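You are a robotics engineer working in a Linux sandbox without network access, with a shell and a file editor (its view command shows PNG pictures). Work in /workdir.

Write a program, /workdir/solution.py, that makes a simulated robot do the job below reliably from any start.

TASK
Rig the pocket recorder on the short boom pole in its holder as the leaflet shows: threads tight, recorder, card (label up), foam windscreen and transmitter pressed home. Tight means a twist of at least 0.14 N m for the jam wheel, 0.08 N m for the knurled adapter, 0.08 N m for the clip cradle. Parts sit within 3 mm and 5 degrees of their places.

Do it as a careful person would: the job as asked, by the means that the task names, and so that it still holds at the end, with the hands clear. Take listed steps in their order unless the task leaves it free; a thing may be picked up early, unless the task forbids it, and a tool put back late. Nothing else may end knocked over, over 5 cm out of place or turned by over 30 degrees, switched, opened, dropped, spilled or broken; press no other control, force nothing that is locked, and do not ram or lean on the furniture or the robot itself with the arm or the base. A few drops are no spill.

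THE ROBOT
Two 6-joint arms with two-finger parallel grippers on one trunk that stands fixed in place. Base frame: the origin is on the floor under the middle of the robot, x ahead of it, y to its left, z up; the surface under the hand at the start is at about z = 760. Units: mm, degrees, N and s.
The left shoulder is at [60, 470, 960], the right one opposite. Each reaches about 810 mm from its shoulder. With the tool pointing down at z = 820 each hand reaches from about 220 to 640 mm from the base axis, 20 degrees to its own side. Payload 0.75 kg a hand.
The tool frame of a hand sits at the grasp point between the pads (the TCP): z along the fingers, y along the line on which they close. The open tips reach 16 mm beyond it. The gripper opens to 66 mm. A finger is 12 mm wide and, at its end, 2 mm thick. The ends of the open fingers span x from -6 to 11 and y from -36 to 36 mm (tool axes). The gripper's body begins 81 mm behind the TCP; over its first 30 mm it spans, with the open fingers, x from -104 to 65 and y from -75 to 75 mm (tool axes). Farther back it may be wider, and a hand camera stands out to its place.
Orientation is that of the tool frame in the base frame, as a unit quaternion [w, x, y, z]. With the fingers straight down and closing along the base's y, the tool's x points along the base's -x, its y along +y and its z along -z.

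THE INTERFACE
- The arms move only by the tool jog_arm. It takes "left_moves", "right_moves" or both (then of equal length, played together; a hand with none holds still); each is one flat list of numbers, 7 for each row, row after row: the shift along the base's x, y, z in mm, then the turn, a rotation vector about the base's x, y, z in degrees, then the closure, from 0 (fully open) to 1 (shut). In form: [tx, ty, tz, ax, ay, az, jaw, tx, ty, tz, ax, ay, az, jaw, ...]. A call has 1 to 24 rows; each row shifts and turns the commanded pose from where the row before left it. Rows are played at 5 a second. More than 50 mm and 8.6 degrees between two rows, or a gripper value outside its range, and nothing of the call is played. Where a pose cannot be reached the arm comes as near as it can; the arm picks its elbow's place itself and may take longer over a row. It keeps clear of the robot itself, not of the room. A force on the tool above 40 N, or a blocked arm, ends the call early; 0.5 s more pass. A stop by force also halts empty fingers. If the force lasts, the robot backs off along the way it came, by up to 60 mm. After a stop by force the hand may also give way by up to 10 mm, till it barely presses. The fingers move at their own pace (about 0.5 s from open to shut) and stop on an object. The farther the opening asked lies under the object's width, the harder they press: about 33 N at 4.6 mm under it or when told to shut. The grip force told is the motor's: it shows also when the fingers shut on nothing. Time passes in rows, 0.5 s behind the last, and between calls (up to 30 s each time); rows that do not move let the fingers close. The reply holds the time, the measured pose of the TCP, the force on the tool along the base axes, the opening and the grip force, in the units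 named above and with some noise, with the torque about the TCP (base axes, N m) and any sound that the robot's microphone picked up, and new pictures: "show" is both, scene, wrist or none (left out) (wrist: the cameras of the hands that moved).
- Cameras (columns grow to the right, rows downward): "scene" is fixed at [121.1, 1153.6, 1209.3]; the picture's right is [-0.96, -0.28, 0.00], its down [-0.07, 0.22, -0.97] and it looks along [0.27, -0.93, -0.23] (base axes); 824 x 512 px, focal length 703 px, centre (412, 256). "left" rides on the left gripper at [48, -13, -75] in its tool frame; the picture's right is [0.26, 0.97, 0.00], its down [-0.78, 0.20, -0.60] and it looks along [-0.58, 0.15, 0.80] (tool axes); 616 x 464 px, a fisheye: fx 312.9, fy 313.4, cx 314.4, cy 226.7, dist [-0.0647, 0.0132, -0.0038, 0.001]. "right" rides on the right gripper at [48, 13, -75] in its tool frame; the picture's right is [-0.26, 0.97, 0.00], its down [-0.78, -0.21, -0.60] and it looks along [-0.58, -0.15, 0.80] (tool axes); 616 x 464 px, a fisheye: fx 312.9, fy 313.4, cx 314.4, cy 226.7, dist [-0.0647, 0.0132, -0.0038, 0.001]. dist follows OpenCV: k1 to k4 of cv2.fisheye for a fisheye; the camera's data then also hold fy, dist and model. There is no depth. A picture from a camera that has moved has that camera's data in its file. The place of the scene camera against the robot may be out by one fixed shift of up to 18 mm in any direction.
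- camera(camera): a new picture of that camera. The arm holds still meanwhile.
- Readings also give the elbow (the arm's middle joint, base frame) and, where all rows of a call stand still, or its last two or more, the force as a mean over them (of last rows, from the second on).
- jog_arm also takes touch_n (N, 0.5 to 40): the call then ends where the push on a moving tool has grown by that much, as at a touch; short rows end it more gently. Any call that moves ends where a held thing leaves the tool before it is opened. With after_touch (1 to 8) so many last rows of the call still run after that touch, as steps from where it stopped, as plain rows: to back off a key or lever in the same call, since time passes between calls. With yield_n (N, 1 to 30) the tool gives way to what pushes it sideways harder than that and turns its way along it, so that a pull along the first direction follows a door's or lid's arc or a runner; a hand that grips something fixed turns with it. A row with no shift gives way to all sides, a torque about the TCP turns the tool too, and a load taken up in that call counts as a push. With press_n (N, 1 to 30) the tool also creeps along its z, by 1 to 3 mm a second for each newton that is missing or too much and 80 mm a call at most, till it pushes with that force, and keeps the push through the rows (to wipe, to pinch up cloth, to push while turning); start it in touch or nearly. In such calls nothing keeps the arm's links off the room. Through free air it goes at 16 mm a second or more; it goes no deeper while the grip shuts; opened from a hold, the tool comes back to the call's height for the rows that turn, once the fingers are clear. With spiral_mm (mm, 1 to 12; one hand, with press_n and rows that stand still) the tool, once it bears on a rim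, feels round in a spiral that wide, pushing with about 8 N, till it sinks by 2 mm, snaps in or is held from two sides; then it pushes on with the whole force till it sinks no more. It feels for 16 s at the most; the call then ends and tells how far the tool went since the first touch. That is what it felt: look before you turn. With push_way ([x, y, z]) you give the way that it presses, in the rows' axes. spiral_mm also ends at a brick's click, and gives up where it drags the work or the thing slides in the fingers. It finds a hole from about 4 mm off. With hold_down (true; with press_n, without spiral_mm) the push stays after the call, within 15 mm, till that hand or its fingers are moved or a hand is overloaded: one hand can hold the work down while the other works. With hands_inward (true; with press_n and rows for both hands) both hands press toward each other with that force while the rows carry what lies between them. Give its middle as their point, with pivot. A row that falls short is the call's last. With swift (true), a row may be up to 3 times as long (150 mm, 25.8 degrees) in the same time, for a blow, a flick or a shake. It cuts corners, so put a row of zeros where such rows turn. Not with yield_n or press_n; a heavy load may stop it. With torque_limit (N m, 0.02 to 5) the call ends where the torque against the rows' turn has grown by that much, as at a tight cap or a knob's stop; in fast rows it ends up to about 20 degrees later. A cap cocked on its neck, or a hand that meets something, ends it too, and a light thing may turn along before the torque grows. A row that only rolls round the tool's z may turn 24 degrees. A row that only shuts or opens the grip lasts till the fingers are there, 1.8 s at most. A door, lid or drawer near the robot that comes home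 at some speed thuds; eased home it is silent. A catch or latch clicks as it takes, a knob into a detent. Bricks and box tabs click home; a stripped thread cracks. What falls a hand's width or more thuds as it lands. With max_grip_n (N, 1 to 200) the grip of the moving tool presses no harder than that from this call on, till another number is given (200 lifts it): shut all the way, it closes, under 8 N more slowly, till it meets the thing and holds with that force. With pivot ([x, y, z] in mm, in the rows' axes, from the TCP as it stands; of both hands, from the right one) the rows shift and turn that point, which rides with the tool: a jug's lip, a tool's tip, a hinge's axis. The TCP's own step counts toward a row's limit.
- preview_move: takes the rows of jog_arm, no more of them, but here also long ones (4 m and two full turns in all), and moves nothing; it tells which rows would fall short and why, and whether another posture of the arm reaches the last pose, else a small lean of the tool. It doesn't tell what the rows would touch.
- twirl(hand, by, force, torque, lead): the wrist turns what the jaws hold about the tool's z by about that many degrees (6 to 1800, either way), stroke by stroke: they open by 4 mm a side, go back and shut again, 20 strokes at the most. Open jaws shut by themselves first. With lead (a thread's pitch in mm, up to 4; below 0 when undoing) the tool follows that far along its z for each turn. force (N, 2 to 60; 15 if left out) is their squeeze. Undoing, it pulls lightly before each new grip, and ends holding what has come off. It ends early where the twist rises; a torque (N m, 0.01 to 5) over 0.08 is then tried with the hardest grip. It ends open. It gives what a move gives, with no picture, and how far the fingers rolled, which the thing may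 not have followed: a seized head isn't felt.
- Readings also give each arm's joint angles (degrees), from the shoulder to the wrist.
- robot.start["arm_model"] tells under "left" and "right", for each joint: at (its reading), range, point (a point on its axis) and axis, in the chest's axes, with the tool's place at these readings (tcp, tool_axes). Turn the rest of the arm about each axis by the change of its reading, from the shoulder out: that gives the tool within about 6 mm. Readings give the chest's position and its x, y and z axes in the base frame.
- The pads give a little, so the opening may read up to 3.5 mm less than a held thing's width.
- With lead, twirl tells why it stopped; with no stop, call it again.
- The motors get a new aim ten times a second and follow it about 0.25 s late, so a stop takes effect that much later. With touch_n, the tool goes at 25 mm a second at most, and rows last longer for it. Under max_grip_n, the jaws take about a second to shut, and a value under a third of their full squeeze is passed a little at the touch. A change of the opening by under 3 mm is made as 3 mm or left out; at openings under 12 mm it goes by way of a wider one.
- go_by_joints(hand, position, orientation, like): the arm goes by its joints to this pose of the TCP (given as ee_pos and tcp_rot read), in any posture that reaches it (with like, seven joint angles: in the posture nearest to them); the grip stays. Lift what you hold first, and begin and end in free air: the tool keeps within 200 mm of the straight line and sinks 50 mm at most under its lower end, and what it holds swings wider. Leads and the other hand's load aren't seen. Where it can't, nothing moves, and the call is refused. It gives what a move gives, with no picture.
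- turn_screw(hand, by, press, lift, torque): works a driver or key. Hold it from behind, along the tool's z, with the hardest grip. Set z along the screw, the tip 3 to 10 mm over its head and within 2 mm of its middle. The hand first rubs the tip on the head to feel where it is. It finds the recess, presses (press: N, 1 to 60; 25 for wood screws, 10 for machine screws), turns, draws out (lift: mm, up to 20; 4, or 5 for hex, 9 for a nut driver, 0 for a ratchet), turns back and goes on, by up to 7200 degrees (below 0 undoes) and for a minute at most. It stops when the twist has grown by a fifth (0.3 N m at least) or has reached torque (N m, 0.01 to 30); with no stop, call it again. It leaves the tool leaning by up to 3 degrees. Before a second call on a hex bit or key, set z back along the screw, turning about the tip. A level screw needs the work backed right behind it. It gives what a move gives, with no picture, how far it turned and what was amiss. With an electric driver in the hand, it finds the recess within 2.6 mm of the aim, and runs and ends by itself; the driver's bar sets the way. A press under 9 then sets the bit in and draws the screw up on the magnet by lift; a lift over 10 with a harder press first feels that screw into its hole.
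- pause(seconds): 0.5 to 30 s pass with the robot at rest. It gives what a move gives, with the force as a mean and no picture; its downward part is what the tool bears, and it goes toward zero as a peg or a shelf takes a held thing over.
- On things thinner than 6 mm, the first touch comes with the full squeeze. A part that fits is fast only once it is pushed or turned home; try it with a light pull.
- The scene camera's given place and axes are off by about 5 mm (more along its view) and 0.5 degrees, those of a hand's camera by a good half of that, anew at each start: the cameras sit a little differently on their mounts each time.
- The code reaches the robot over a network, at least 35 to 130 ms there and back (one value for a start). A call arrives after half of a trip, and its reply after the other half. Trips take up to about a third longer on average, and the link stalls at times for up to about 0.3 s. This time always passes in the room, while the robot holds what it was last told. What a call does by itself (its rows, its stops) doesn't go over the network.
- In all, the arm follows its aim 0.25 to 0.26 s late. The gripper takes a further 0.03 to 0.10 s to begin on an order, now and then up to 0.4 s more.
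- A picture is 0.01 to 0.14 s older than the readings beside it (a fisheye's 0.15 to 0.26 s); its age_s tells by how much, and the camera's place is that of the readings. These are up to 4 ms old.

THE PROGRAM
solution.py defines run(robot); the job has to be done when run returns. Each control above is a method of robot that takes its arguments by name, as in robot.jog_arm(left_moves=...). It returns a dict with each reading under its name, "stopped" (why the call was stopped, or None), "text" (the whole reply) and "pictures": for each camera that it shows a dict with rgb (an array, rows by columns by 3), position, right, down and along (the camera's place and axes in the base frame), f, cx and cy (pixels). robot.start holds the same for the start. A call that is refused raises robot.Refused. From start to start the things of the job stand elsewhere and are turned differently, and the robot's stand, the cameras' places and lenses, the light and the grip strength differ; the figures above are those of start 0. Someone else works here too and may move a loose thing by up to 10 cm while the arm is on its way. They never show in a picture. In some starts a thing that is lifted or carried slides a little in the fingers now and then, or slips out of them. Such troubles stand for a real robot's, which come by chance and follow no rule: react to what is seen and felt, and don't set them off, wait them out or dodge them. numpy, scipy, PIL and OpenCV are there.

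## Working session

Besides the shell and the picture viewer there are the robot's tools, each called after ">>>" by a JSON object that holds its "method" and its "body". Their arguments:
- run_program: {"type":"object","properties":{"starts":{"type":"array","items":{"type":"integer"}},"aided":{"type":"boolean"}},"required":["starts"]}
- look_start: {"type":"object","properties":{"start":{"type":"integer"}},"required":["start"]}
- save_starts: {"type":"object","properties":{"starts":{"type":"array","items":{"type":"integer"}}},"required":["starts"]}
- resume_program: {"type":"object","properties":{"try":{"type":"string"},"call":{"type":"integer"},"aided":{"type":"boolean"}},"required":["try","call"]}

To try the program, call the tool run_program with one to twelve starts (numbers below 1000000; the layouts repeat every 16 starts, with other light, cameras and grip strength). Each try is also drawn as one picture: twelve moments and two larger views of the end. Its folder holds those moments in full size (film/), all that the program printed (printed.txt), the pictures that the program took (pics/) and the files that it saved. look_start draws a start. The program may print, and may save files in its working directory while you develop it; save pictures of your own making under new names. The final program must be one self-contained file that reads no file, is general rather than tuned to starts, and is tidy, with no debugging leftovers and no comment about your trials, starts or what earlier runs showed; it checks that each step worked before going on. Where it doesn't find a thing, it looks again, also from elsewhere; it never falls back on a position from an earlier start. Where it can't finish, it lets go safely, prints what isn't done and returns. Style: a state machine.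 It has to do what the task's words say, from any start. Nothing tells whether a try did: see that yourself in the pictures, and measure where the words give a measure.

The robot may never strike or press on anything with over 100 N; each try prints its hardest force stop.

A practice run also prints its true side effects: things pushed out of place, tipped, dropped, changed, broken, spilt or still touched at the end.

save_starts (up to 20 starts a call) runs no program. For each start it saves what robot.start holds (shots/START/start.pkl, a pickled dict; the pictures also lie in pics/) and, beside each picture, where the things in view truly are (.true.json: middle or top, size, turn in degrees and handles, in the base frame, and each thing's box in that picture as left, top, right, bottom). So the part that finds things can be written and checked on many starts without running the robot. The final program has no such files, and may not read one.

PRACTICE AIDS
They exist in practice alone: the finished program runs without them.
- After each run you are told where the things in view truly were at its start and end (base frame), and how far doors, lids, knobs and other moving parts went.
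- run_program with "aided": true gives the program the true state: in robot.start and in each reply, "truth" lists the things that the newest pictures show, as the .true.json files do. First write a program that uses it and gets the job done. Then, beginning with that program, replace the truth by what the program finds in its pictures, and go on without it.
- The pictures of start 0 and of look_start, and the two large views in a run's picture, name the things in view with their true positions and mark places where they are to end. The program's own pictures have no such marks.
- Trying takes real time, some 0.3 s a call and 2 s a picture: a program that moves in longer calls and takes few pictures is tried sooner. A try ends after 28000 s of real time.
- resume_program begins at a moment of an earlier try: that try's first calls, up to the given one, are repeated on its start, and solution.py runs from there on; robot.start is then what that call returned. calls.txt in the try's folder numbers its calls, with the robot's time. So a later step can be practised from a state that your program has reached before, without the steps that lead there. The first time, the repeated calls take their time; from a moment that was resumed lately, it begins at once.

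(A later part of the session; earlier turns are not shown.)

>>> {"method": "run_program", "body": {"starts": [185,186,187,192,193,194,195,196,197,198,199,236], "aided": true}}

```text
start 185: the program ran to its end; ended at 1965 s after 1338 calls; force stops 0; side effects: none; picture: runs/070_start185/film.png
truly, at the start (base frame, mm): jam wheel middle [324.0, -268.0, 776.0], turned 143.0 degrees; knurled adapter middle [305.0, -195.0, 780.0], turned 99.0 degrees; clip cradle middle [312.0, 143.0, 791.0], turned -40.0 degrees; pocket recorder middle [398.0, -386.0, 786.0], turned 71.0 degrees; recorder card middle [288.0, -480.0, 789.0], turned -90.0 degrees; foam windscreen middle [438.0, -500.0, 792.0], turned -90.0 degrees; plug-in transmitter middle [275.0, -360.0, 779.0], turned -90.0 degrees; clapperboard middle [620.0, 461.0, 770.0], turned -83.0 degrees; work board middle [363.0, -200.0, 773.0], turned -90.0 degrees; fur windscreen middle [565.0, -288.0, 812.0], turned 10.0 degrees; clapper stick middle [729.0, 474.0, 769.0], turned to 0.0 degrees (shut 0.0, open 45.0); card flap middle [665.0, -333.0, 836.0], turned to 0.9 degrees (shut 0.0, open 140.0); record key middle [660.0, -345.0, 821.0], slid to -0.0 (shut 0.0, open 1.0); audio recorder middle [653.0, -322.0, 801.0], turned 10.0 degrees
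truly, at the end (base frame, mm): jam wheel middle [440.0, -199.0, 861.0], turned -172.0 degrees; knurled adapter middle [440.0, -199.0, 878.0], turned -60.0 degrees; clip cradle middle [440.0, -197.0, 902.0], turned 179.0 degrees; pocket recorder middle [440.0, -208.0, 918.0], turned 179.0 degrees; recorder card middle [421.0, -231.0, 919.0], turned 89.0 degrees; foam windscreen middle [438.0, -288.0, 918.0], turned 179.0 degrees; plug-in transmitter middle [441.0, -140.0, 922.0], turned 179.0 degrees; rail clamp middle [570.0, -730.0, 798.0], slid to -0.0 (shut -35.0, open 135.0); red wing screw middle [570.0, -787.0, 796.0], turned to 0.0 degrees (shut 0.0, open 120.0); clapperboard middle [620.0, 461.0, 770.0], turned -83.0 degrees; fur windscreen middle [565.0, -288.0, 812.0], turned 10.0 degrees; level rocker middle [638.0, -322.0, 837.0], turned to -0.0 degrees (shut 0.0, open 8.0); record key middle [660.0, -345.0, 821.0], slid to -0.0 (shut 0.0, open 1.0)
truly, parts that move: clapper stick turns from 0 (shut) to 45 (open) degrees: 0 at the start, 0 to 0 on the way, 0 at the end; card flap turns from 0 (shut) to 140 (open) degrees: 0.9 at the start, 0.9 to 0.9 on the way, 0.9 at the end; record key slides from 0 (shut) to 1 (open) mm: -0 at the start, -0 to -0 on the way, -0 at the end; rail clamp slides from -35 (shut) to 135 (open) mm: -0 at the start, -0 to -0 on the way, -0 at the end; red wing screw turns from 0 (shut) to 120 (open) degrees: 0 at the start, 0 to 0 on the way, 0 at the end; big lock collar turns from 0 (shut) to 120 (open) degrees: 0 at the start, 0 to 0 on the way, 0 at the end; small lock collar turns from 0 (shut) to 120 (open) degrees: 0 at the start, 0 to 0 on the way, 0 at the end; cable tie strap turns from 0 (shut) to 80 (open) degrees: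 -0 at the start, -0 to -0 on the way, -0 at the end
check the cradle's line: the cradle came tight out of line with the pole
The recorder is rigged.

start 186: the program ran to its end; ended at 1366 s after 925 calls; force stops 0; side effects: none; picture: runs/070_start186/film.png
truly, at the start (base frame, mm): jam wheel middle [312.0, -226.0, 776.0], turned -165.0 degrees; knurled adapter middle [267.0, -158.0, 780.0], turned 52.0 degrees; clip cradle middle [338.0, 187.0, 791.0], turned 3.0 degrees; pocket recorder middle [373.0, -333.0, 786.0], turned -9.0 degrees; recorder card middle [288.0, -430.0, 789.0], turned -90.0 degrees; foam windscreen middle [438.0, -450.0, 792.0], turned -90.0 degrees; plug-in transmitter middle [275.0, -310.0, 779.0], turned -90.0 degrees; short boom pole middle [438.0, 7.0, 821.0], turned 180.0 degrees; work board middle [363.0, -150.0, 773.0], turned -90.0 degrees; leaflet middle [625.0, 139.0, 893.0], turned -89.0 degrees; fur windscreen middle [565.0, -225.0, 812.0], turned 11.0 degrees; cable tie strap middle [714.0, -123.0, 806.0], turned to -0.0 degrees (shut 0.0, open 80.0); lock wheel middle [671.0, -207.0, 800.0], turned to 0.0 degrees (shut 0.0, open 180.0); card flap middle [666.0, -269.0, 836.0], turned to 0.9 degrees (shut 0.0, open 140.0); audio recorder middle [654.0, -258.0, 801.0], turned 11.0 degrees; big lock collar middle [744.0, -68.0, 795.0], turned to 0.0 degrees (shut 0.0, open 120.0)
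truly, at the end (base frame, mm): jam wheel middle [439.0, -150.0, 861.0], turned -118.0 degrees; knurled adapter middle [439.0, -150.0, 878.0], turned 168.0 degrees; clip cradle middle [439.0, -148.0, 902.0], turned 180.0 degrees; pocket recorder middle [438.0, -159.0, 918.0], turned 179.0 degrees; recorder card middle [420.0, -182.0, 919.0], turned 89.0 degrees; foam windscreen middle [438.0, -239.0, 918.0], turned 179.0 degrees; plug-in transmitter middle [439.0, -91.0, 922.0], turned 179.0 degrees; rail clamp middle [570.0, -680.0, 798.0], slid to -0.0 (shut -35.0, open 135.0)
truly, parts that move: cable tie strap turns from 0 (shut) to 80 (open) degrees: -0 at the start, -0 to -0 on the way, -0 at the end; lock wheel turns from 0 (shut) to 180 (open) degrees: 0 at the start, 0 to 0 on the way, 0 at the end; card flap turns from 0 (shut) to 140 (open) degrees: 0.9 at the start, 0.9 to 0.9 on the way, 0.9 at the end; big lock collar turns from 0 (shut) to 120 (open) degrees: 0 at the start, 0 to 0 on the way, 0 at the end; level rocker turns from 0 (shut) to 8 (open) degrees: -0 at the start, -0 to -0 on the way, -0 at the end; rail clamp slides from -35 (shut) to 135 (open) mm: -0 at the start, -0 to -0 on the way, -0 at the end; clapper stick turns from 0 (shut) to 45 (open) degrees: 0 at the start, 0 to 0 on the way, 0 at the end; red wing screw turns from 0 (shut) to 120 (open) degrees: 0 at the start, 0 to 0 on the way, 0 at the end
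The recorder is rigged.

start 187: the program ran to its end; ended at 1504 s after 982 calls; force stops 0; side effects: none; picture: runs/070_start187/film.png
truly, at the start (base frame, mm): jam wheel middle [293.0, -74.0, 776.0], turned -134.0 degrees; knurled adapter middle [325.0, -160.0, 780.0], turned -6.0 degrees; clip cradle middle [284.0, 64.0, 790.0], turned -56.0 degrees; pocket recorder middle [380.0, -334.0, 786.0], turned -177.0 degrees; recorder card middle [288.0, -480.0, 789.0], turned -90.0 degrees; foam windscreen middle [438.0, -500.0, 792.0], turned -90.0 degrees; plug-in transmitter middle [275.0, -360.0, 779.0], turned -90.0 degrees; short boom pole middle [438.0, -43.0, 821.0], turned 180.0 degrees; work board middle [363.0, -200.0, 773.0], turned -90.0 degrees; leaflet middle [623.0, 90.0, 893.0], turned -88.0 degrees; fur windscreen middle [572.0, -275.0, 812.0], turned 12.0 degrees; level rocker middle [646.0, -307.0, 837.0], turned to -0.0 degrees (shut 0.0, open 8.0); card flap middle [674.0, -317.0, 836.0], turned to 0.9 degrees (shut 0.0, open 140.0); record key middle [669.0, -329.0, 821.0], slid to -0.0 (shut 0.0, open 1.0); audio recorder middle [661.0, -306.0, 801.0], turned 12.0 degrees; play key middle [668.0, -329.0, 801.0], slid to -0.0 (shut 0.0, open 1.0)
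truly, at the end (base frame, mm): jam wheel middle [439.0, -200.0, 861.0], turned 99.0 degrees; knurled adapter middle [439.0, -200.0, 878.0], turned 177.0 degrees; clip cradle middle [439.0, -197.0, 902.0], turned -180.0 degrees; pocket recorder middle [439.0, -208.0, 918.0], turned -180.0 degrees; recorder card middle [421.0, -232.0, 919.0], turned 90.0 degrees; foam windscreen middle [439.0, -289.0, 918.0], turned -180.0 degrees; plug-in transmitter middle [439.0, -140.0, 922.0], turned -180.0 degrees; rail clamp middle [570.0, -730.0, 798.0], slid to -0.0 (shut -35.0, open 135.0); clapperboard middle [600.0, 476.0, 770.0], turned -81.0 degrees; fur windscreen middle [572.0, -275.0, 812.0], turned 12.0 degrees; work board middle [363.0, -200.0, 773.0], turned -90.0 degrees; level rocker middle [646.0, -307.0, 837.0], turned to -0.0 degrees (shut 0.0, open 8.0)
truly, parts that move: level rocker turns from 0 (shut) to 8 (open) degrees: -0 at the start, -0 to -0 on the way, -0 at the end; card flap turns from 0 (shut) to 140 (open) degrees: 0.9 at the start, 0.9 to 0.9 on the way, 0.9 at the end; record key slides from 0 (shut) to 1 (open) mm: -0 at the start, -0 to -0 on the way, -0 at the end; play key slides from 0 (shut) to 1 (open) mm: -0 at the start, -0 to -0 on the way, -0 at the end; rail clamp slides from -35 (shut) to 135 (open) mm: -0 at the start, -0 to -0 on the way, -0 at the end; clapper stick turns from 0 (shut) to 45 (open) degrees: 0 at the start, 0 to 0 on the way, 0 at the end; big lock collar turns from 0 (shut) to 120 (open) degrees: 0 at the start, 0 to 0 on the way, 0 at the end; small lock collar turns from 0 (shut) to 120 (open) degrees: 0 at the start, 0 to 0 on the way, 0 at the end
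start the adapter: the adapter has slid in the fingers
set in the recorder: the recorder slipped out of the fingers
The recorder is rigged.

start 192: the program ran to its end; ended at 1662 s after 1094 calls; force stops 0; side effects: none; picture: runs/070_start192/film.png
truly, at the start (base frame, mm): jam wheel middle [437.0, -171.0, 776.0], turned -14.0 degrees; knurled adapter middle [365.0, 81.0, 780.0], turned -100.0 degrees; clip cradle middle [408.0, 174.0, 790.0], turned -81.0 degrees; pocket recorder middle [422.0, -29.0, 786.0], turned -19.0 degrees; recorder card middle [388.0, -380.0, 789.0], turned -90.0 degrees; foam windscreen middle [538.0, -400.0, 792.0], turned -90.0 degrees; plug-in transmitter middle [375.0, -260.0, 779.0], turned -90.0 degrees; work board middle [463.0, -100.0, 773.0], turned -90.0 degrees; short boom pole middle [538.0, 57.0, 821.0], turned 180.0 degrees; fur windscreen middle [670.0, -181.0, 812.0], turned 12.0 degrees
truly, at the end (base frame, mm): jam wheel middle [540.0, -100.0, 861.0], turned 106.0 degrees; knurled adapter middle [540.0, -100.0, 878.0], turned -94.0 degrees; clip cradle middle [540.0, -98.0, 902.0], turned 180.0 degrees; pocket recorder middle [540.0, -109.0, 918.0], turned 179.0 degrees; recorder card middle [520.0, -132.0, 919.0], turned 89.0 degrees; foam windscreen middle [538.0, -189.0, 918.0], turned 179.0 degrees; plug-in transmitter middle [541.0, -41.0, 922.0], turned 179.0 degrees; rail clamp middle [670.0, -630.0, 798.0], slid to -0.0 (shut -35.0, open 135.0)
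truly, parts that move: rail clamp slides from -35 (shut) to 135 (open) mm: -0 at the start, -0 to -0 on the way, -0 at the end; clapper stick turns from 0 (shut) to 45 (open) degrees: 0 at the start, 0 to 0 on the way, 0 at the end; cable tie strap turns from 0 (shut) to 80 (open) degrees: -0 at the start, -0 to -0 on the way, -0 at the end; lock wheel turns from 0 (shut) to 180 (open) degrees: 0 at the start, 0 to 0 on the way, 0 at the end; card flap turns from 0 (shut) to 140 (open) degrees: 0.9 at the start, 0.9 to 0.9 on the way, 0.9 at the end; desk stand clutch turns from 0 (shut) to 120 (open) degrees: 0 at the start, 0 to 0 on the way, 0 at the end; record key slides from 0 (shut) to 1 (open) mm: -0 at the start, -0 to -0 on the way, -0 at the end; play key slides from 0 (shut) to 1 (open) mm: -0 at the start, -0 to -0 on the way, -0 at the end
set in the recorder: the recorder has slid in the fingers
The recorder is rigged.

start 193: the program ran to its end; ended at 1603 s after 1014 calls; force stops 0; side effects: none; picture: runs/070_start193/film.png
truly, at the start (base frame, mm): jam wheel middle [395.0, -178.0, 776.0], turned 3.0 degrees; knurled adapter middle [371.0, 249.0, 780.0], turned 47.0 degrees; clip cradle middle [382.0, 147.0, 791.0], turned 16.0 degrees; pocket recorder middle [455.0, -500.0, 786.0], turned 75.0 degrees; recorder card middle [338.0, -380.0, 789.0], turned -90.0 degrees; foam windscreen middle [488.0, -400.0, 792.0], turned -90.0 degrees; plug-in transmitter middle [325.0, -260.0, 779.0], turned -90.0 degrees; short boom pole middle [488.0, 57.0, 821.0], turned 180.0 degrees; work board middle [413.0, -100.0, 773.0], turned -90.0 degrees; fur windscreen middle [633.0, -142.0, 812.0], turned 12.0 degrees; record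 key middle [730.0, -197.0, 821.0], slid to -0.0 (shut 0.0, open 1.0); card flap middle [735.0, -185.0, 836.0], turned to 0.9 degrees (shut 0.0, open 140.0); audio recorder middle [722.0, -174.0, 801.0], turned 12.0 degrees
truly, at the end (base frame, mm): jam wheel middle [491.0, -99.0, 861.0], turned 153.0 degrees; knurled adapter middle [491.0, -99.0, 878.0], turned 171.0 degrees; clip cradle middle [491.0, -97.0, 902.0], turned -180.0 degrees; pocket recorder middle [491.0, -108.0, 918.0], turned -180.0 degrees; recorder card middle [472.0, -131.0, 919.0], turned 90.0 degrees; foam windscreen middle [491.0, -188.0, 918.0], turned -180.0 degrees; plug-in transmitter middle [490.0, -40.0, 922.0], turned 180.0 degrees; rail clamp middle [620.0, -630.0, 798.0], slid to -0.0 (shut -35.0, open 135.0); clapperboard middle [666.0, 608.0, 770.0], turned -81.0 degrees
truly, parts that move: record key slides from 0 (shut) to 1 (open) mm: -0 at the start, -0 to -0 on the way, -0 at the end; card flap turns from 0 (shut) to 140 (open) degrees: 0.9 at the start, 0.9 to 0.9 on the way, 0.9 at the end; rail clamp slides from -35 (shut) to 135 (open) mm: -0 at the start, -0 to -0 on the way, -0 at the end; big lock collar turns from 0 (shut) to 120 (open) degrees: 0 at the start, 0 to 0 on the way, 0 at the end; cable tie strap turns from 0 (shut) to 80 (open) degrees: -0 at the start, -0 to -0 on the way, -0 at the end; lock wheel turns from 0 (shut) to 180 (open) degrees: 0 at the start, 0 to 0 on the way, 0 at the end; red wing screw turns from 0 (shut) to 120 (open) degrees: 0 at the start, 0 to 0 on the way, 0 at the end; desk stand clutch turns from 0 (shut) to 120 (open) degrees: 0 at the start, 0 to 0 on the way, 0 at the end
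start the wheel: the wheel is no longer where it was
The recorder is rigged.

start 194: the program ran to its end; ended at 1985 s after 1373 calls; force stops 0; side effects: none; picture: runs/070_start194/film.png
truly, at the start (base frame, mm): jam wheel middle [328.0, 138.0, 776.0], turned -132.0 degrees; knurled adapter middle [340.0, -85.0, 780.0], turned -173.0 degrees; clip cradle middle [346.0, 280.0, 790.0], turned -90.0 degrees; pocket recorder middle [471.0, -148.0, 786.0], turned 24.0 degrees; recorder card middle [338.0, -280.0, 789.0], turned -90.0 degrees; foam windscreen middle [488.0, -300.0, 792.0], turned -90.0 degrees; plug-in transmitter middle [325.0, -160.0, 779.0], turned -90.0 degrees; short boom pole middle [488.0, 157.0, 821.0], turned 180.0 degrees; work board middle [413.0, 0.0, 773.0], turned -90.0 degrees; fur windscreen middle [633.0, -55.0, 812.0], turned 13.0 degrees; leaflet middle [680.0, 311.0, 893.0], turned -87.0 degrees; card flap middle [736.0, -96.0, 836.0], turned to 0.9 degrees (shut 0.0, open 140.0); audio recorder middle [723.0, -85.0, 801.0], turned 13.0 degrees
truly, at the end (base frame, mm): jam wheel middle [489.0, 0.0, 861.0], turned -16.0 degrees; knurled adapter middle [489.0, 0.0, 878.0], turned 14.0 degrees; clip cradle middle [489.0, 3.0, 902.0], turned -180.0 degrees; pocket recorder middle [489.0, -8.0, 918.0], turned -180.0 degrees; foam windscreen middle [490.0, -89.0, 918.0], turned -180.0 degrees; plug-in transmitter middle [489.0, 60.0, 922.0], turned -180.0 degrees; rail clamp middle [620.0, -530.0, 798.0], slid to -0.0 (shut -35.0, open 135.0); red wing screw middle [620.0, -587.0, 796.0], turned to 0.0 degrees (shut 0.0, open 120.0); desk stand clutch middle [660.0, -760.0, 886.0], turned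 to 0.0 degrees (shut 0.0, open 120.0); desk stand column middle [660.0, -760.0, 868.0], slid to -0.0 (shut 0.0, open 65.0)
truly, parts that move: card flap turns from 0 (shut) to 140 (open) degrees: 0.9 at the start, 0.9 to 0.9 on the way, 0.9 at the end; rail clamp slides from -35 (shut) to 135 (open) mm: -0 at the start, -0 to -0 on the way, -0 at the end; red wing screw turns from 0 (shut) to 120 (open) degrees: 0 at the start, 0 to 0 on the way, 0 at the end; desk stand clutch turns from 0 (shut) to 120 (open) degrees: 0 at the start, 0 to 0 on the way, 0 at the end; desk stand column slides from 0 (shut) to 65 (open) mm: -0 at the start, -0 to -0 on the way, -0 at the end; clapper stick turns from 0 (shut) to 45 (open) degrees: 0 at the start, 0 to 0 on the way, 0 at the end; lock wheel turns from 0 (shut) to 180 (open) degrees: 0 at the start, 0 to 0 on the way, 0 at the end; level rocker turns from 0 (shut) to 8 (open) degrees: -0 at the start, -0 to -0 on the way, -0 at the end
tighten the adapter: the adapter did not come tight
The recorder is rigged.

start 195: the program ran to its end; ended at 1588 s after 1056 calls; force stops 1, the hardest at 40 N; side effects: none; picture: runs/070_start195/film.png
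truly, at the start (base frame, mm): jam wheel middle [368.0, -124.0, 776.0], turned 106.0 degrees; knurled adapter middle [397.0, -190.0, 780.0], turned 5.0 degrees; clip cradle middle [360.0, 206.0, 791.0], turned -140.0 degrees; pocket recorder middle [391.0, -541.0, 786.0], turned 76.0 degrees; recorder card middle [338.0, -430.0, 789.0], turned -90.0 degrees; foam windscreen middle [488.0, -450.0, 792.0], turned -90.0 degrees; plug-in transmitter middle [325.0, -310.0, 779.0], turned -90.0 degrees; work board middle [413.0, -150.0, 773.0], turned -90.0 degrees; short boom pole middle [488.0, 7.0, 821.0], turned 180.0 degrees; fur windscreen middle [657.0, -197.0, 812.0], turned 14.0 degrees
truly, at the end (base frame, mm): jam wheel middle [490.0, -150.0, 861.0], turned 122.0 degrees; knurled adapter middle [490.0, -150.0, 878.0], turned -75.0 degrees; clip cradle middle [490.0, -147.0, 902.0], turned 179.0 degrees; pocket recorder middle [490.0, -158.0, 918.0], turned 179.0 degrees; recorder card middle [471.0, -182.0, 919.0], turned 89.0 degrees; foam windscreen middle [489.0, -239.0, 918.0], turned 179.0 degrees; plug-in transmitter middle [491.0, -90.0, 922.0], turned 179.0 degrees; rail clamp middle [620.0, -680.0, 798.0], slid to -0.0 (shut -35.0, open 135.0); clapperboard middle [663.0, 554.0, 770.0], turned -79.0 degrees
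truly, parts that move: rail clamp slides from -35 (shut) to 135 (open) mm: -0 at the start, -0 to -0 on the way, -0 at the end; clapper stick turns from 0 (shut) to 45 (open) degrees: 0 at the start, 0 to 0 on the way, 0 at the end; big lock collar turns from 0 (shut) to 120 (open) degrees: 0 at the start, 0 to 0 on the way, 0 at the end; small lock collar turns from 0 (shut) to 120 (open) degrees: 0 at the start, 0 to 0 on the way, 0 at the end; cable tie strap turns from 0 (shut) to 80 (open) degrees: -0 at the start, -0 to -0 on the way, -0 at the end; lock wheel turns from 0 (shut) to 180 (open) degrees: 0 at the start, 0 to 0 on the way, 0 at the end; desk stand clutch turns from 0 (shut) to 120 (open) degrees: 0 at the start, 0 to 0 on the way, 0 at the end; desk stand column slides from 0 (shut) to 65 (open) mm: -0 at the start, -0 to -0 on the way, -0 at the end
The recorder is rigged.

start 196: the program ran to its end; ended at 1378 s after 941 calls; force stops 0; side effects: none; picture: runs/070_start196/film.png
truly, at the start (base frame, mm): jam wheel middle [335.0, 183.0, 776.0], turned -141.0 degrees; knurled adapter middle [260.0, 136.0, 780.0], turned 18.0 degrees; clip cradle middle [276.0, 324.0, 791.0], turned -11.0 degrees; pocket recorder middle [414.0, -220.0, 786.0], turned 142.0 degrees; recorder card middle [288.0, -330.0, 789.0], turned -90.0 degrees; foam windscreen middle [438.0, -350.0, 792.0], turned -90.0 degrees; plug-in transmitter middle [275.0, -210.0, 779.0], turned -90.0 degrees; short boom pole middle [438.0, 107.0, 821.0], turned 180.0 degrees; work board middle [363.0, -50.0, 773.0], turned -90.0 degrees; leaflet middle [624.0, 291.0, 893.0], turned -88.0 degrees; fur windscreen middle [570.0, -73.0, 812.0], turned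 12.0 degrees
truly, at the end (base frame, mm): jam wheel middle [439.0, -49.0, 861.0], turned -173.0 degrees; knurled adapter middle [439.0, -49.0, 878.0], turned -174.0 degrees; clip cradle middle [439.0, -47.0, 902.0], turned -179.0 degrees; pocket recorder middle [439.0, -58.0, 918.0], turned -180.0 degrees; recorder card middle [421.0, -82.0, 919.0], turned 90.0 degrees; foam windscreen middle [439.0, -138.0, 918.0], turned -180.0 degrees; plug-in transmitter middle [439.0, 10.0, 922.0], turned -180.0 degrees; rail clamp middle [570.0, -580.0, 798.0], slid to -0.0 (shut -35.0, open 135.0); desk stand clutch middle [610.0, -810.0, 886.0], turned to 0.0 degrees (shut 0.0, open 120.0); desk stand column middle [610.0, -810.0, 868.0], slid to -0.0 (shut 0.0, open 65.0); clapperboard middle [603.0, 677.0, 770.0], turned -81.0 degrees; leaflet middle [624.0, 291.0, 893.0], turned -88.0 degrees
truly, parts that move: rail clamp slides from -35 (shut) to 135 (open) mm: -0 at the start, -0 to -0 on the way, -0 at the end; desk stand clutch turns from 0 (shut) to 120 (open) degrees: 0 at the start, 0 to 0 on the way, 0 at the end; desk stand column slides from 0 (shut) to 65 (open) mm: -0 at the start, -0 to -0 on the way, -0 at the end; clapper stick turns from 0 (shut) to 45 (open) degrees: 0 at the start, 0 to 0 on the way, 0 at the end; cable tie strap turns from 0 (shut) to 80 (open) degrees: -0 at the start, -0 to -0 on the way, -0 at the end; small lock collar turns from 0 (shut) to 120 (open) degrees: 0 at the start, 0 to 0 on the way, 0 at the end; big lock collar turns from 0 (shut) to 120 (open) degrees: 0 at the start, 0 to 0 on the way, 0 at the end; lock wheel turns from 0 (shut) to 180 (open) degrees: 0 at the start, 0 to 0 on the way, 0 at the end
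The recorder is rigged.

start 197: the program ran to its end; ended at 1742 s after 1169 calls; force stops 0; side effects: none; picture: runs/070_start197/film.png
truly, at the start (base frame, mm): jam wheel middle [310.0, 80.0, 776.0], turned -45.0 degrees; knurled adapter middle [401.0, 350.0, 780.0], turned 24.0 degrees; clip cradle middle [346.0, 280.0, 790.0], turned -90.0 degrees; pocket recorder middle [344.0, -36.0, 786.0], turned -72.0 degrees; recorder card middle [338.0, -280.0, 789.0], turned -90.0 degrees; foam windscreen middle [488.0, -300.0, 792.0], turned -90.0 degrees; plug-in transmitter middle [325.0, -160.0, 779.0], turned -90.0 degrees; short boom pole middle [488.0, 157.0, 821.0], turned 180.0 degrees; work board middle [413.0, 0.0, 773.0], turned -90.0 degrees; leaflet middle [680.0, 275.0, 893.0], turned -90.0 degrees; fur windscreen middle [615.0, -88.0, 812.0], turned 10.0 degrees; card flap middle [715.0, -133.0, 836.0], turned to 0.9 degrees (shut 0.0, open 140.0); audio recorder middle [703.0, -122.0, 801.0], turned 10.0 degrees
truly, at the end (base frame, mm): jam wheel middle [489.0, 0.0, 861.0], turned -4.0 degrees; knurled adapter middle [489.0, 0.0, 878.0], turned -16.0 degrees; clip cradle middle [489.0, 3.0, 902.0], turned -180.0 degrees; pocket recorder middle [489.0, -8.0, 918.0], turned 180.0 degrees; recorder card middle [470.0, -32.0, 919.0], turned 90.0 degrees; foam windscreen middle [489.0, -89.0, 918.0], turned 180.0 degrees; plug-in transmitter middle [489.0, 60.0, 922.0], turned 180.0 degrees; rail clamp middle [620.0, -530.0, 798.0], slid to -0.0 (shut -35.0, open 135.0); desk stand clutch middle [660.0, -760.0, 886.0], turned to 0.0 degrees (shut 0.0, open 120.0); desk stand column middle [660.0, -760.0, 868.0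], slid to -0.0 (shut 0.0, open 65.0)
truly, parts that move: card flap turns from 0 (shut) to 140 (open) degrees: 0.9 at the start, 0.9 to 0.9 on the way, 0.9 at the end; rail clamp slides from -35 (shut) to 135 (open) mm: -0 at the start, -0 to -0 on the way, -0 at the end; desk stand clutch turns from 0 (shut) to 120 (open) degrees: 0 at the start, 0 to 0 on the way, 0 at the end; desk stand column slides from 0 (shut) to 65 (open) mm: -0 at the start, -0 to -0 on the way, -0 at the end; clapper stick turns from 0 (shut) to 45 (open) degrees: 0 at the start, 0 to 0 on the way, 0 at the end; cable tie strap turns from 0 (shut) to 80 (open) degrees: -0 at the start, -0 to -0 on the way, -0 at the end; lock wheel turns from 0 (shut) to 180 (open) degrees: 0 at the start, 0 to 0 on the way, 0 at the end; red wing screw turns from 0 (shut) to 120 (open) degrees: 0 at the start, 0 to 0 on the way, 0 at the end
The recorder is rigged.

start 198: the program ran to its end; ended at 1392 s after 937 calls; force stops 0; side effects: none; picture: runs/070_start198/film.png
truly, at the start (base frame, mm): jam wheel middle [323.0, -220.0, 776.0], turned -96.0 degrees; knurled adapter middle [352.0, 64.0, 780.0], turned 8.0 degrees; clip cradle middle [359.0, 142.0, 790.0], turned -86.0 degrees; pocket recorder middle [469.0, -306.0, 786.0], turned 23.0 degrees; recorder card middle [338.0, -430.0, 789.0], turned -90.0 degrees; foam windscreen middle [488.0, -450.0, 792.0], turned -90.0 degrees; plug-in transmitter middle [325.0, -310.0, 779.0], turned -90.0 degrees; short boom pole middle [488.0, 7.0, 821.0], turned 180.0 degrees; work board middle [413.0, -150.0, 773.0], turned -90.0 degrees; fur windscreen middle [625.0, -177.0, 812.0], turned 11.0 degrees; rail clamp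 middle [620.0, -680.0, 798.0], slid to -0.0 (shut -35.0, open 135.0)
truly, at the end (base frame, mm): jam wheel middle [489.0, -150.0, 861.0], turned -128.0 degrees; knurled adapter middle [489.0, -150.0, 878.0], turned 169.0 degrees; clip cradle middle [489.0, -148.0, 902.0], turned 180.0 degrees; pocket recorder middle [488.0, -159.0, 918.0], turned 179.0 degrees; recorder card middle [469.0, -182.0, 919.0], turned 89.0 degrees; foam windscreen middle [487.0, -239.0, 918.0], turned 179.0 degrees; plug-in transmitter middle [490.0, -91.0, 922.0], turned 179.0 degrees; rail clamp middle [620.0, -680.0, 798.0], slid to -0.0 (shut -35.0, open 135.0); clapperboard middle [668.0, 573.0, 770.0], turned -82.0 degrees
truly, parts that move: rail clamp slides from -35 (shut) to 135 (open) mm: -0 at the start, -0 to -0 on the way, -0 at the end; lock wheel turns from 0 (shut) to 180 (open) degrees: 0 at the start, 0 to 0 on the way, 0 at the end; red wing screw turns from 0 (shut) to 120 (open) degrees: 0 at the start, 0 to 0 on the way, 0 at the end; desk stand clutch turns from 0 (shut) to 120 (open) degrees: 0 at the start, 0 to 0 on the way, 0 at the end; desk stand column slides from 0 (shut) to 65 (open) mm: -0 at the start, -0 to -0 on the way, -0 at the end; record key slides from 0 (shut) to 1 (open) mm: -0 at the start, -0 to -0 on the way, -0 at the end; play key slides from 0 (shut) to 1 (open) mm: -0 at the start, -0 to -0 on the way, -0 at the end; menu key slides from 0 (shut) to 1 (open) mm: -0 at the start, -0 to -0 on the way, -0 at the end
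The recorder is rigged.

start 199: the program ran to its end; ended at 1841 s after 1212 calls; force stops 0; side effects: none; picture: runs/070_start199/film.png
truly, at the start (base frame, mm): jam wheel middle [325.0, 307.0, 776.0], turned -74.0 degrees; knurled adapter middle [328.0, 252.0, 780.0], turned -84.0 degrees; clip cradle middle [361.0, 25.0, 791.0], turned 137.0 degrees; pocket recorder middle [416.0, -212.0, 786.0], turned -152.0 degrees; recorder card middle [338.0, -330.0, 789.0], turned -90.0 degrees; foam windscreen middle [488.0, -350.0, 792.0], turned -90.0 degrees; plug-in transmitter middle [325.0, -210.0, 779.0], turned -90.0 degrees; short boom pole middle [488.0, 107.0, 821.0], turned 180.0 degrees; work board middle [413.0, -50.0, 773.0], turned -90.0 degrees; fur windscreen middle [617.0, -95.0, 812.0], turned 10.0 degrees
truly, at the end (base frame, mm): jam wheel middle [490.0, -50.0, 861.0], turned -17.0 degrees; knurled adapter middle [490.0, -50.0, 878.0], turned 100.0 degrees; clip cradle middle [490.0, -48.0, 902.0], turned 180.0 degrees; pocket recorder middle [490.0, -59.0, 918.0], turned 180.0 degrees; recorder card middle [471.0, -82.0, 919.0], turned 90.0 degrees; foam windscreen middle [489.0, -139.0, 918.0], turned 180.0 degrees; plug-in transmitter middle [490.0, 10.0, 922.0], turned 180.0 degrees; rail clamp middle [620.0, -580.0, 798.0], slid to -0.0 (shut -35.0, open 135.0); desk stand clutch middle [660.0, -810.0, 886.0], turned to 0.0 degrees (shut 0.0, open 120.0); desk stand column middle [660.0, -810.0, 868.0], slid to -0.0 (shut 0.0, open 65.0)
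truly, parts that move: rail clamp slides from -35 (shut) to 135 (open) mm: -0 at the start, -0 to -0 on the way, -0 at the end; desk stand clutch turns from 0 (shut) to 120 (open) degrees: 0 at the start, 0 to 0 on the way, 0 at the end; desk stand column slides from 0 (shut) to 65 (open) mm: -0 at the start, -0 to -0 on the way, -0 at the end; cable tie strap turns from 0 (shut) to 80 (open) degrees: -0 at the start, -0 to -0 on the way, -0 at the end; small lock collar turns from 0 (shut) to 120 (open) degrees: 0 at the start, 0 to 0 on the way, 0 at the end; big lock collar turns from 0 (shut) to 120 (open) degrees: 0 at the start, 0 to 0 on the way, 0 at the end; level rocker turns from 0 (shut) to 8 (open) degrees: -0 at the start, -0 to -0 on the way, -0 at the end; lock wheel turns from 0 (shut) to 180 (open) degrees: 0 at the start, 0 to 0 on the way, 0 at the end
start the cradle: the cradle has slid in the fingers
set on the foam: the recorder has come loose
The recorder is rigged.

start 236: the program ran to its end; ended at 1567 s after 1010 calls; force stops 0; side effects: none; picture: runs/070_start236/film.png
truly, at the start (base frame, mm): jam wheel middle [363.0, -15.0, 776.0], turned 65.0 degrees; knurled adapter middle [400.0, -200.0, 780.0], turned -104.0 degrees; clip cradle middle [359.0, 91.0, 791.0], turned 55.0 degrees; pocket recorder middle [332.0, -249.0, 786.0], turned -8.0 degrees; recorder card middle [338.0, -480.0, 789.0], turned -90.0 degrees; foam windscreen middle [488.0, -500.0, 792.0], turned -90.0 degrees; plug-in transmitter middle [325.0, -360.0, 779.0], turned -90.0 degrees; short boom pole middle [488.0, -42.0, 821.0], turned -180.0 degrees; work board middle [413.0, -200.0, 773.0], turned -90.0 degrees; fur windscreen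 middle [625.0, -252.0, 812.0], turned 11.0 degrees; leaflet middle [681.0, 112.0, 893.0], turned -89.0 degrees
truly, at the end (base frame, mm): jam wheel middle [489.0, -200.0, 861.0], turned -38.0 degrees; knurled adapter middle [489.0, -200.0, 878.0], turned 168.0 degrees; clip cradle middle [489.0, -197.0, 902.0], turned 180.0 degrees; pocket recorder middle [489.0, -208.0, 918.0], turned 180.0 degrees; recorder card middle [470.0, -232.0, 919.0], turned 89.0 degrees; foam windscreen middle [488.0, -289.0, 918.0], turned 180.0 degrees; plug-in transmitter middle [490.0, -140.0, 922.0], turned 179.0 degrees; rail clamp middle [620.0, -730.0, 798.0], slid to -0.0 (shut -35.0, open 135.0)
truly, parts that move: rail clamp slides from -35 (shut) to 135 (open) mm: -0 at the start, -0 to -0 on the way, -0 at the end; clapper stick turns from 0 (shut) to 45 (open) degrees: 0 at the start, 0 to 0 on the way, 0 at the end; lock wheel turns from 0 (shut) to 180 (open) degrees: 0 at the start, 0 to 0 on the way, 0 at the end; red wing screw turns from 0 (shut) to 120 (open) degrees: 0 at the start, 0 to 0 on the way, 0 at the end; menu key slides from 0 (shut) to 1 (open) mm: -0 at the start, -0 to -0 on the way, -0 at the end; level rocker turns from 0 (shut) to 8 (open) degrees: -0 at the start, -0 to -0 on the way, -0 at the end; record key slides from 0 (shut) to 1 (open) mm: -0 at the start, -0 to -0 on the way, -0 at the end; card flap turns from 0 (shut) to 140 (open) degrees: 0.9 at the start, 0.9 to 0.9 on the way, 0.9 at the end
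The recorder is rigged.
```

```bash
cd /workdir/dev; python final.py; cp ../solution.py final_071.py; wc ../solution.py; ls /workdir
```

```text
undefined set()
2847 lines; longest 128 ; over 125: 2
  2846  17747 153586 ../solution.py
dev
pics
runs
shots
solution.py
src
start0
```

```bash
cd /workdir; awk 'length>125 {print FILENAME": "FNR": "$0}' src/*.py; diff dev/final_066.py solution.py
```

```text
src/48_finding.py: 256:         for place in blobs(apply(resting(name, up, (0.0, 0.0), 0.0), inner) + level * EZ, evidence, region, 3 if fallen else 6):
src/60_bench.py: 210:         note('refit', name, step_to(guess, fit.frame), round(fit.quality, 2), round(fit.seen, 2), off_truth(self, name, fit.frame))
src/60_bench.py: 225:                 note('find', name, region.sum(), fit and (fit.frame[:3, 3], fit.frame[2, :3], round(float(fit.merit), 2), off_truth(self, name, fit.frame)))
src/60_bench.py: 241:         note('on rig', name, fit and (fit.frame[:3, 3], fit.frame[2, :3], round(float(fit.merit), 2), off_truth(self, name, fit.frame)))
src/70_handling.py: 115:         failures = sum((norm(at[:, :3, 3] - tool[:3, 3]) < 15.0) & (at[:, :3, 2] @ tool[:3, 2] > 0.9) for tool in self.balked)
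src/70_handling.py: 247:             note('   tight/wide', round(fit.quality, 2), round(other.quality, 2), round(other.seen, 2), step_to(fit.frame, other.frame))
src/70_handling.py: 262:         note('inspect', name, step_to(before, inverse(picture.tool) @ fit.frame), round(fit.quality, 2), round(fit.seen, 2), hand.gap, off_truth(self, name, fit.frame))
src/70_handling.py: 346:             note('plan', name, hand.side, 'grip', grip[:3, 2], grip[:3, 0], width, 'relay' if way is None else 'direct', None if place is None else (place[:3, 3], place[2, :3]))
src/80_rigging.py: 234:             note('stroke', CALLS[0], round(self.to_turn[name]), (100 * np.array(TW)).round().astype(int), hand.gap, TW.clear())
src/80_rigging.py: 291:             if force > 2.0 or gone < 3.0 or norm(missed) > 3.5: note('crank', CALLS[0], round(left), round(gone, 1), force, round(missed @ outward, 1), round(missed[2], 1), hand.force)
src/85_pressing.py: 220:                 note('recorder', step_to(self.home("recorder"), fit.frame), round(yaw_of(fit.frame), 1), round(fit.quality, 2), 'stack', stack.frame[:2, 3], round(stack.quality, 2))
src/90_machine.py: 40:             note('TROUBLE', CALLS[0], state, trouble, '' if isinstance(trouble, Trouble) else 'Error ' + traceback.format_exc())
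873c873
< EVERYWHERE, ON_BOARD = np.ones(MAP.shape[:2], bool), (np.abs(MAP) < BOARD_HALF).all(axis=2)
---
> EVERYWHERE, ON_BOARD = np.ones(MAP.shape[:2], bool), (np.abs(MAP) < BOARD_HALF + 16.0).all(axis=2)
1109c1109
<         for place in blobs(apply(resting(name, up, (0.0, 0.0), 0.0), inner) + level * EZ, evidence, region, 3):
---
>         for place in blobs(apply(resting(name, up, (0.0, 0.0), 0.0), inner) + level * EZ, evidence, region, 3 if fallen else 6):
1657c1657
<         """Find the holder, the parts and the wooden blocks."""
---
>         """Find the holder, the parts and the wooden blocks. A part that is overlooked would be in the way unknown."""
1667,1670c1667,1671
<         for name in ("wheel", "transmitter", "cradle", "recorder", "foam", "adapter", "card"):
<             fit = search(name, pictures, self.covers(), Evidence(pictures, main_colour(name), self.covers()), EVERYWHERE)
<             if fit and fit.merit > 0.3:
<                 self.parts[name] = fit.frame
---
>         missing = ["wheel", "transmitter", "cradle", "recorder", "foam", "adapter", "card"]
>         for attempt, least in enumerate((0.35, 0.35, 0.3)):
>             if missing and attempt > 0:
>                 pictures += self.survey()
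>             missing = [name for name in missing if not self.spot_part(name, pictures, EVERYWHERE, least)]
1860a1862
>         self.balked = []
1881c1883,1884
<         The fingers come from above and close as level as the part lies; only the card's faces may be taken flat."""
---
>         The fingers come from above and close as level as the part lies; only the card's faces may be taken flat.
>         An approach counts for less each time that one like it has failed."""
1888c1891,1892
<         ease[usable] = self.ease(hand, steps, jaw_for(width), boxes) - (1.0 + at[:, 2, 2])
---
>         failures = sum((norm(at[:, :3, 3] - tool[:3, 3]) < 15.0) & (at[:, :3, 2] @ tool[:3, 2] > 0.9) for tool in self.balked)
>         ease[usable] = self.ease(hand, steps, jaw_for(width), boxes) - (1.0 + at[:, 2, 2]) - 0.8 * failures
2039c2043,2044
<         found again, may just show poorly."""
---
>         found again, may just show poorly. The approach counts as failed until the part is held."""
>         self.balked.append(self.parts[name] @ grip)
2057a2063
>         self.balked.pop()
2365c2371,2372
<         """Turn wheel or adapter stroke by stroke, till it stands a twist well over the one asked."""
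---
>         """Turn wheel or adapter stroke by stroke, till it stands a twist well over the one asked. If it does so
>         before it has made its turns, it has to stand that with a new grip too."""
2381,2382c2388,2389
<         tight = False
<         while not tight:
---
>         tight_strokes = 0
>         while tight_strokes < (2 if self.to_turn[name] > 45.0 else 1):
2389c2396
<             tight = self.stroke(hand, name, tools(), np.median(friction))
---
>             tight_strokes = tight_strokes + 1 if self.stroke(hand, name, tools(), np.median(friction)) else 0
```

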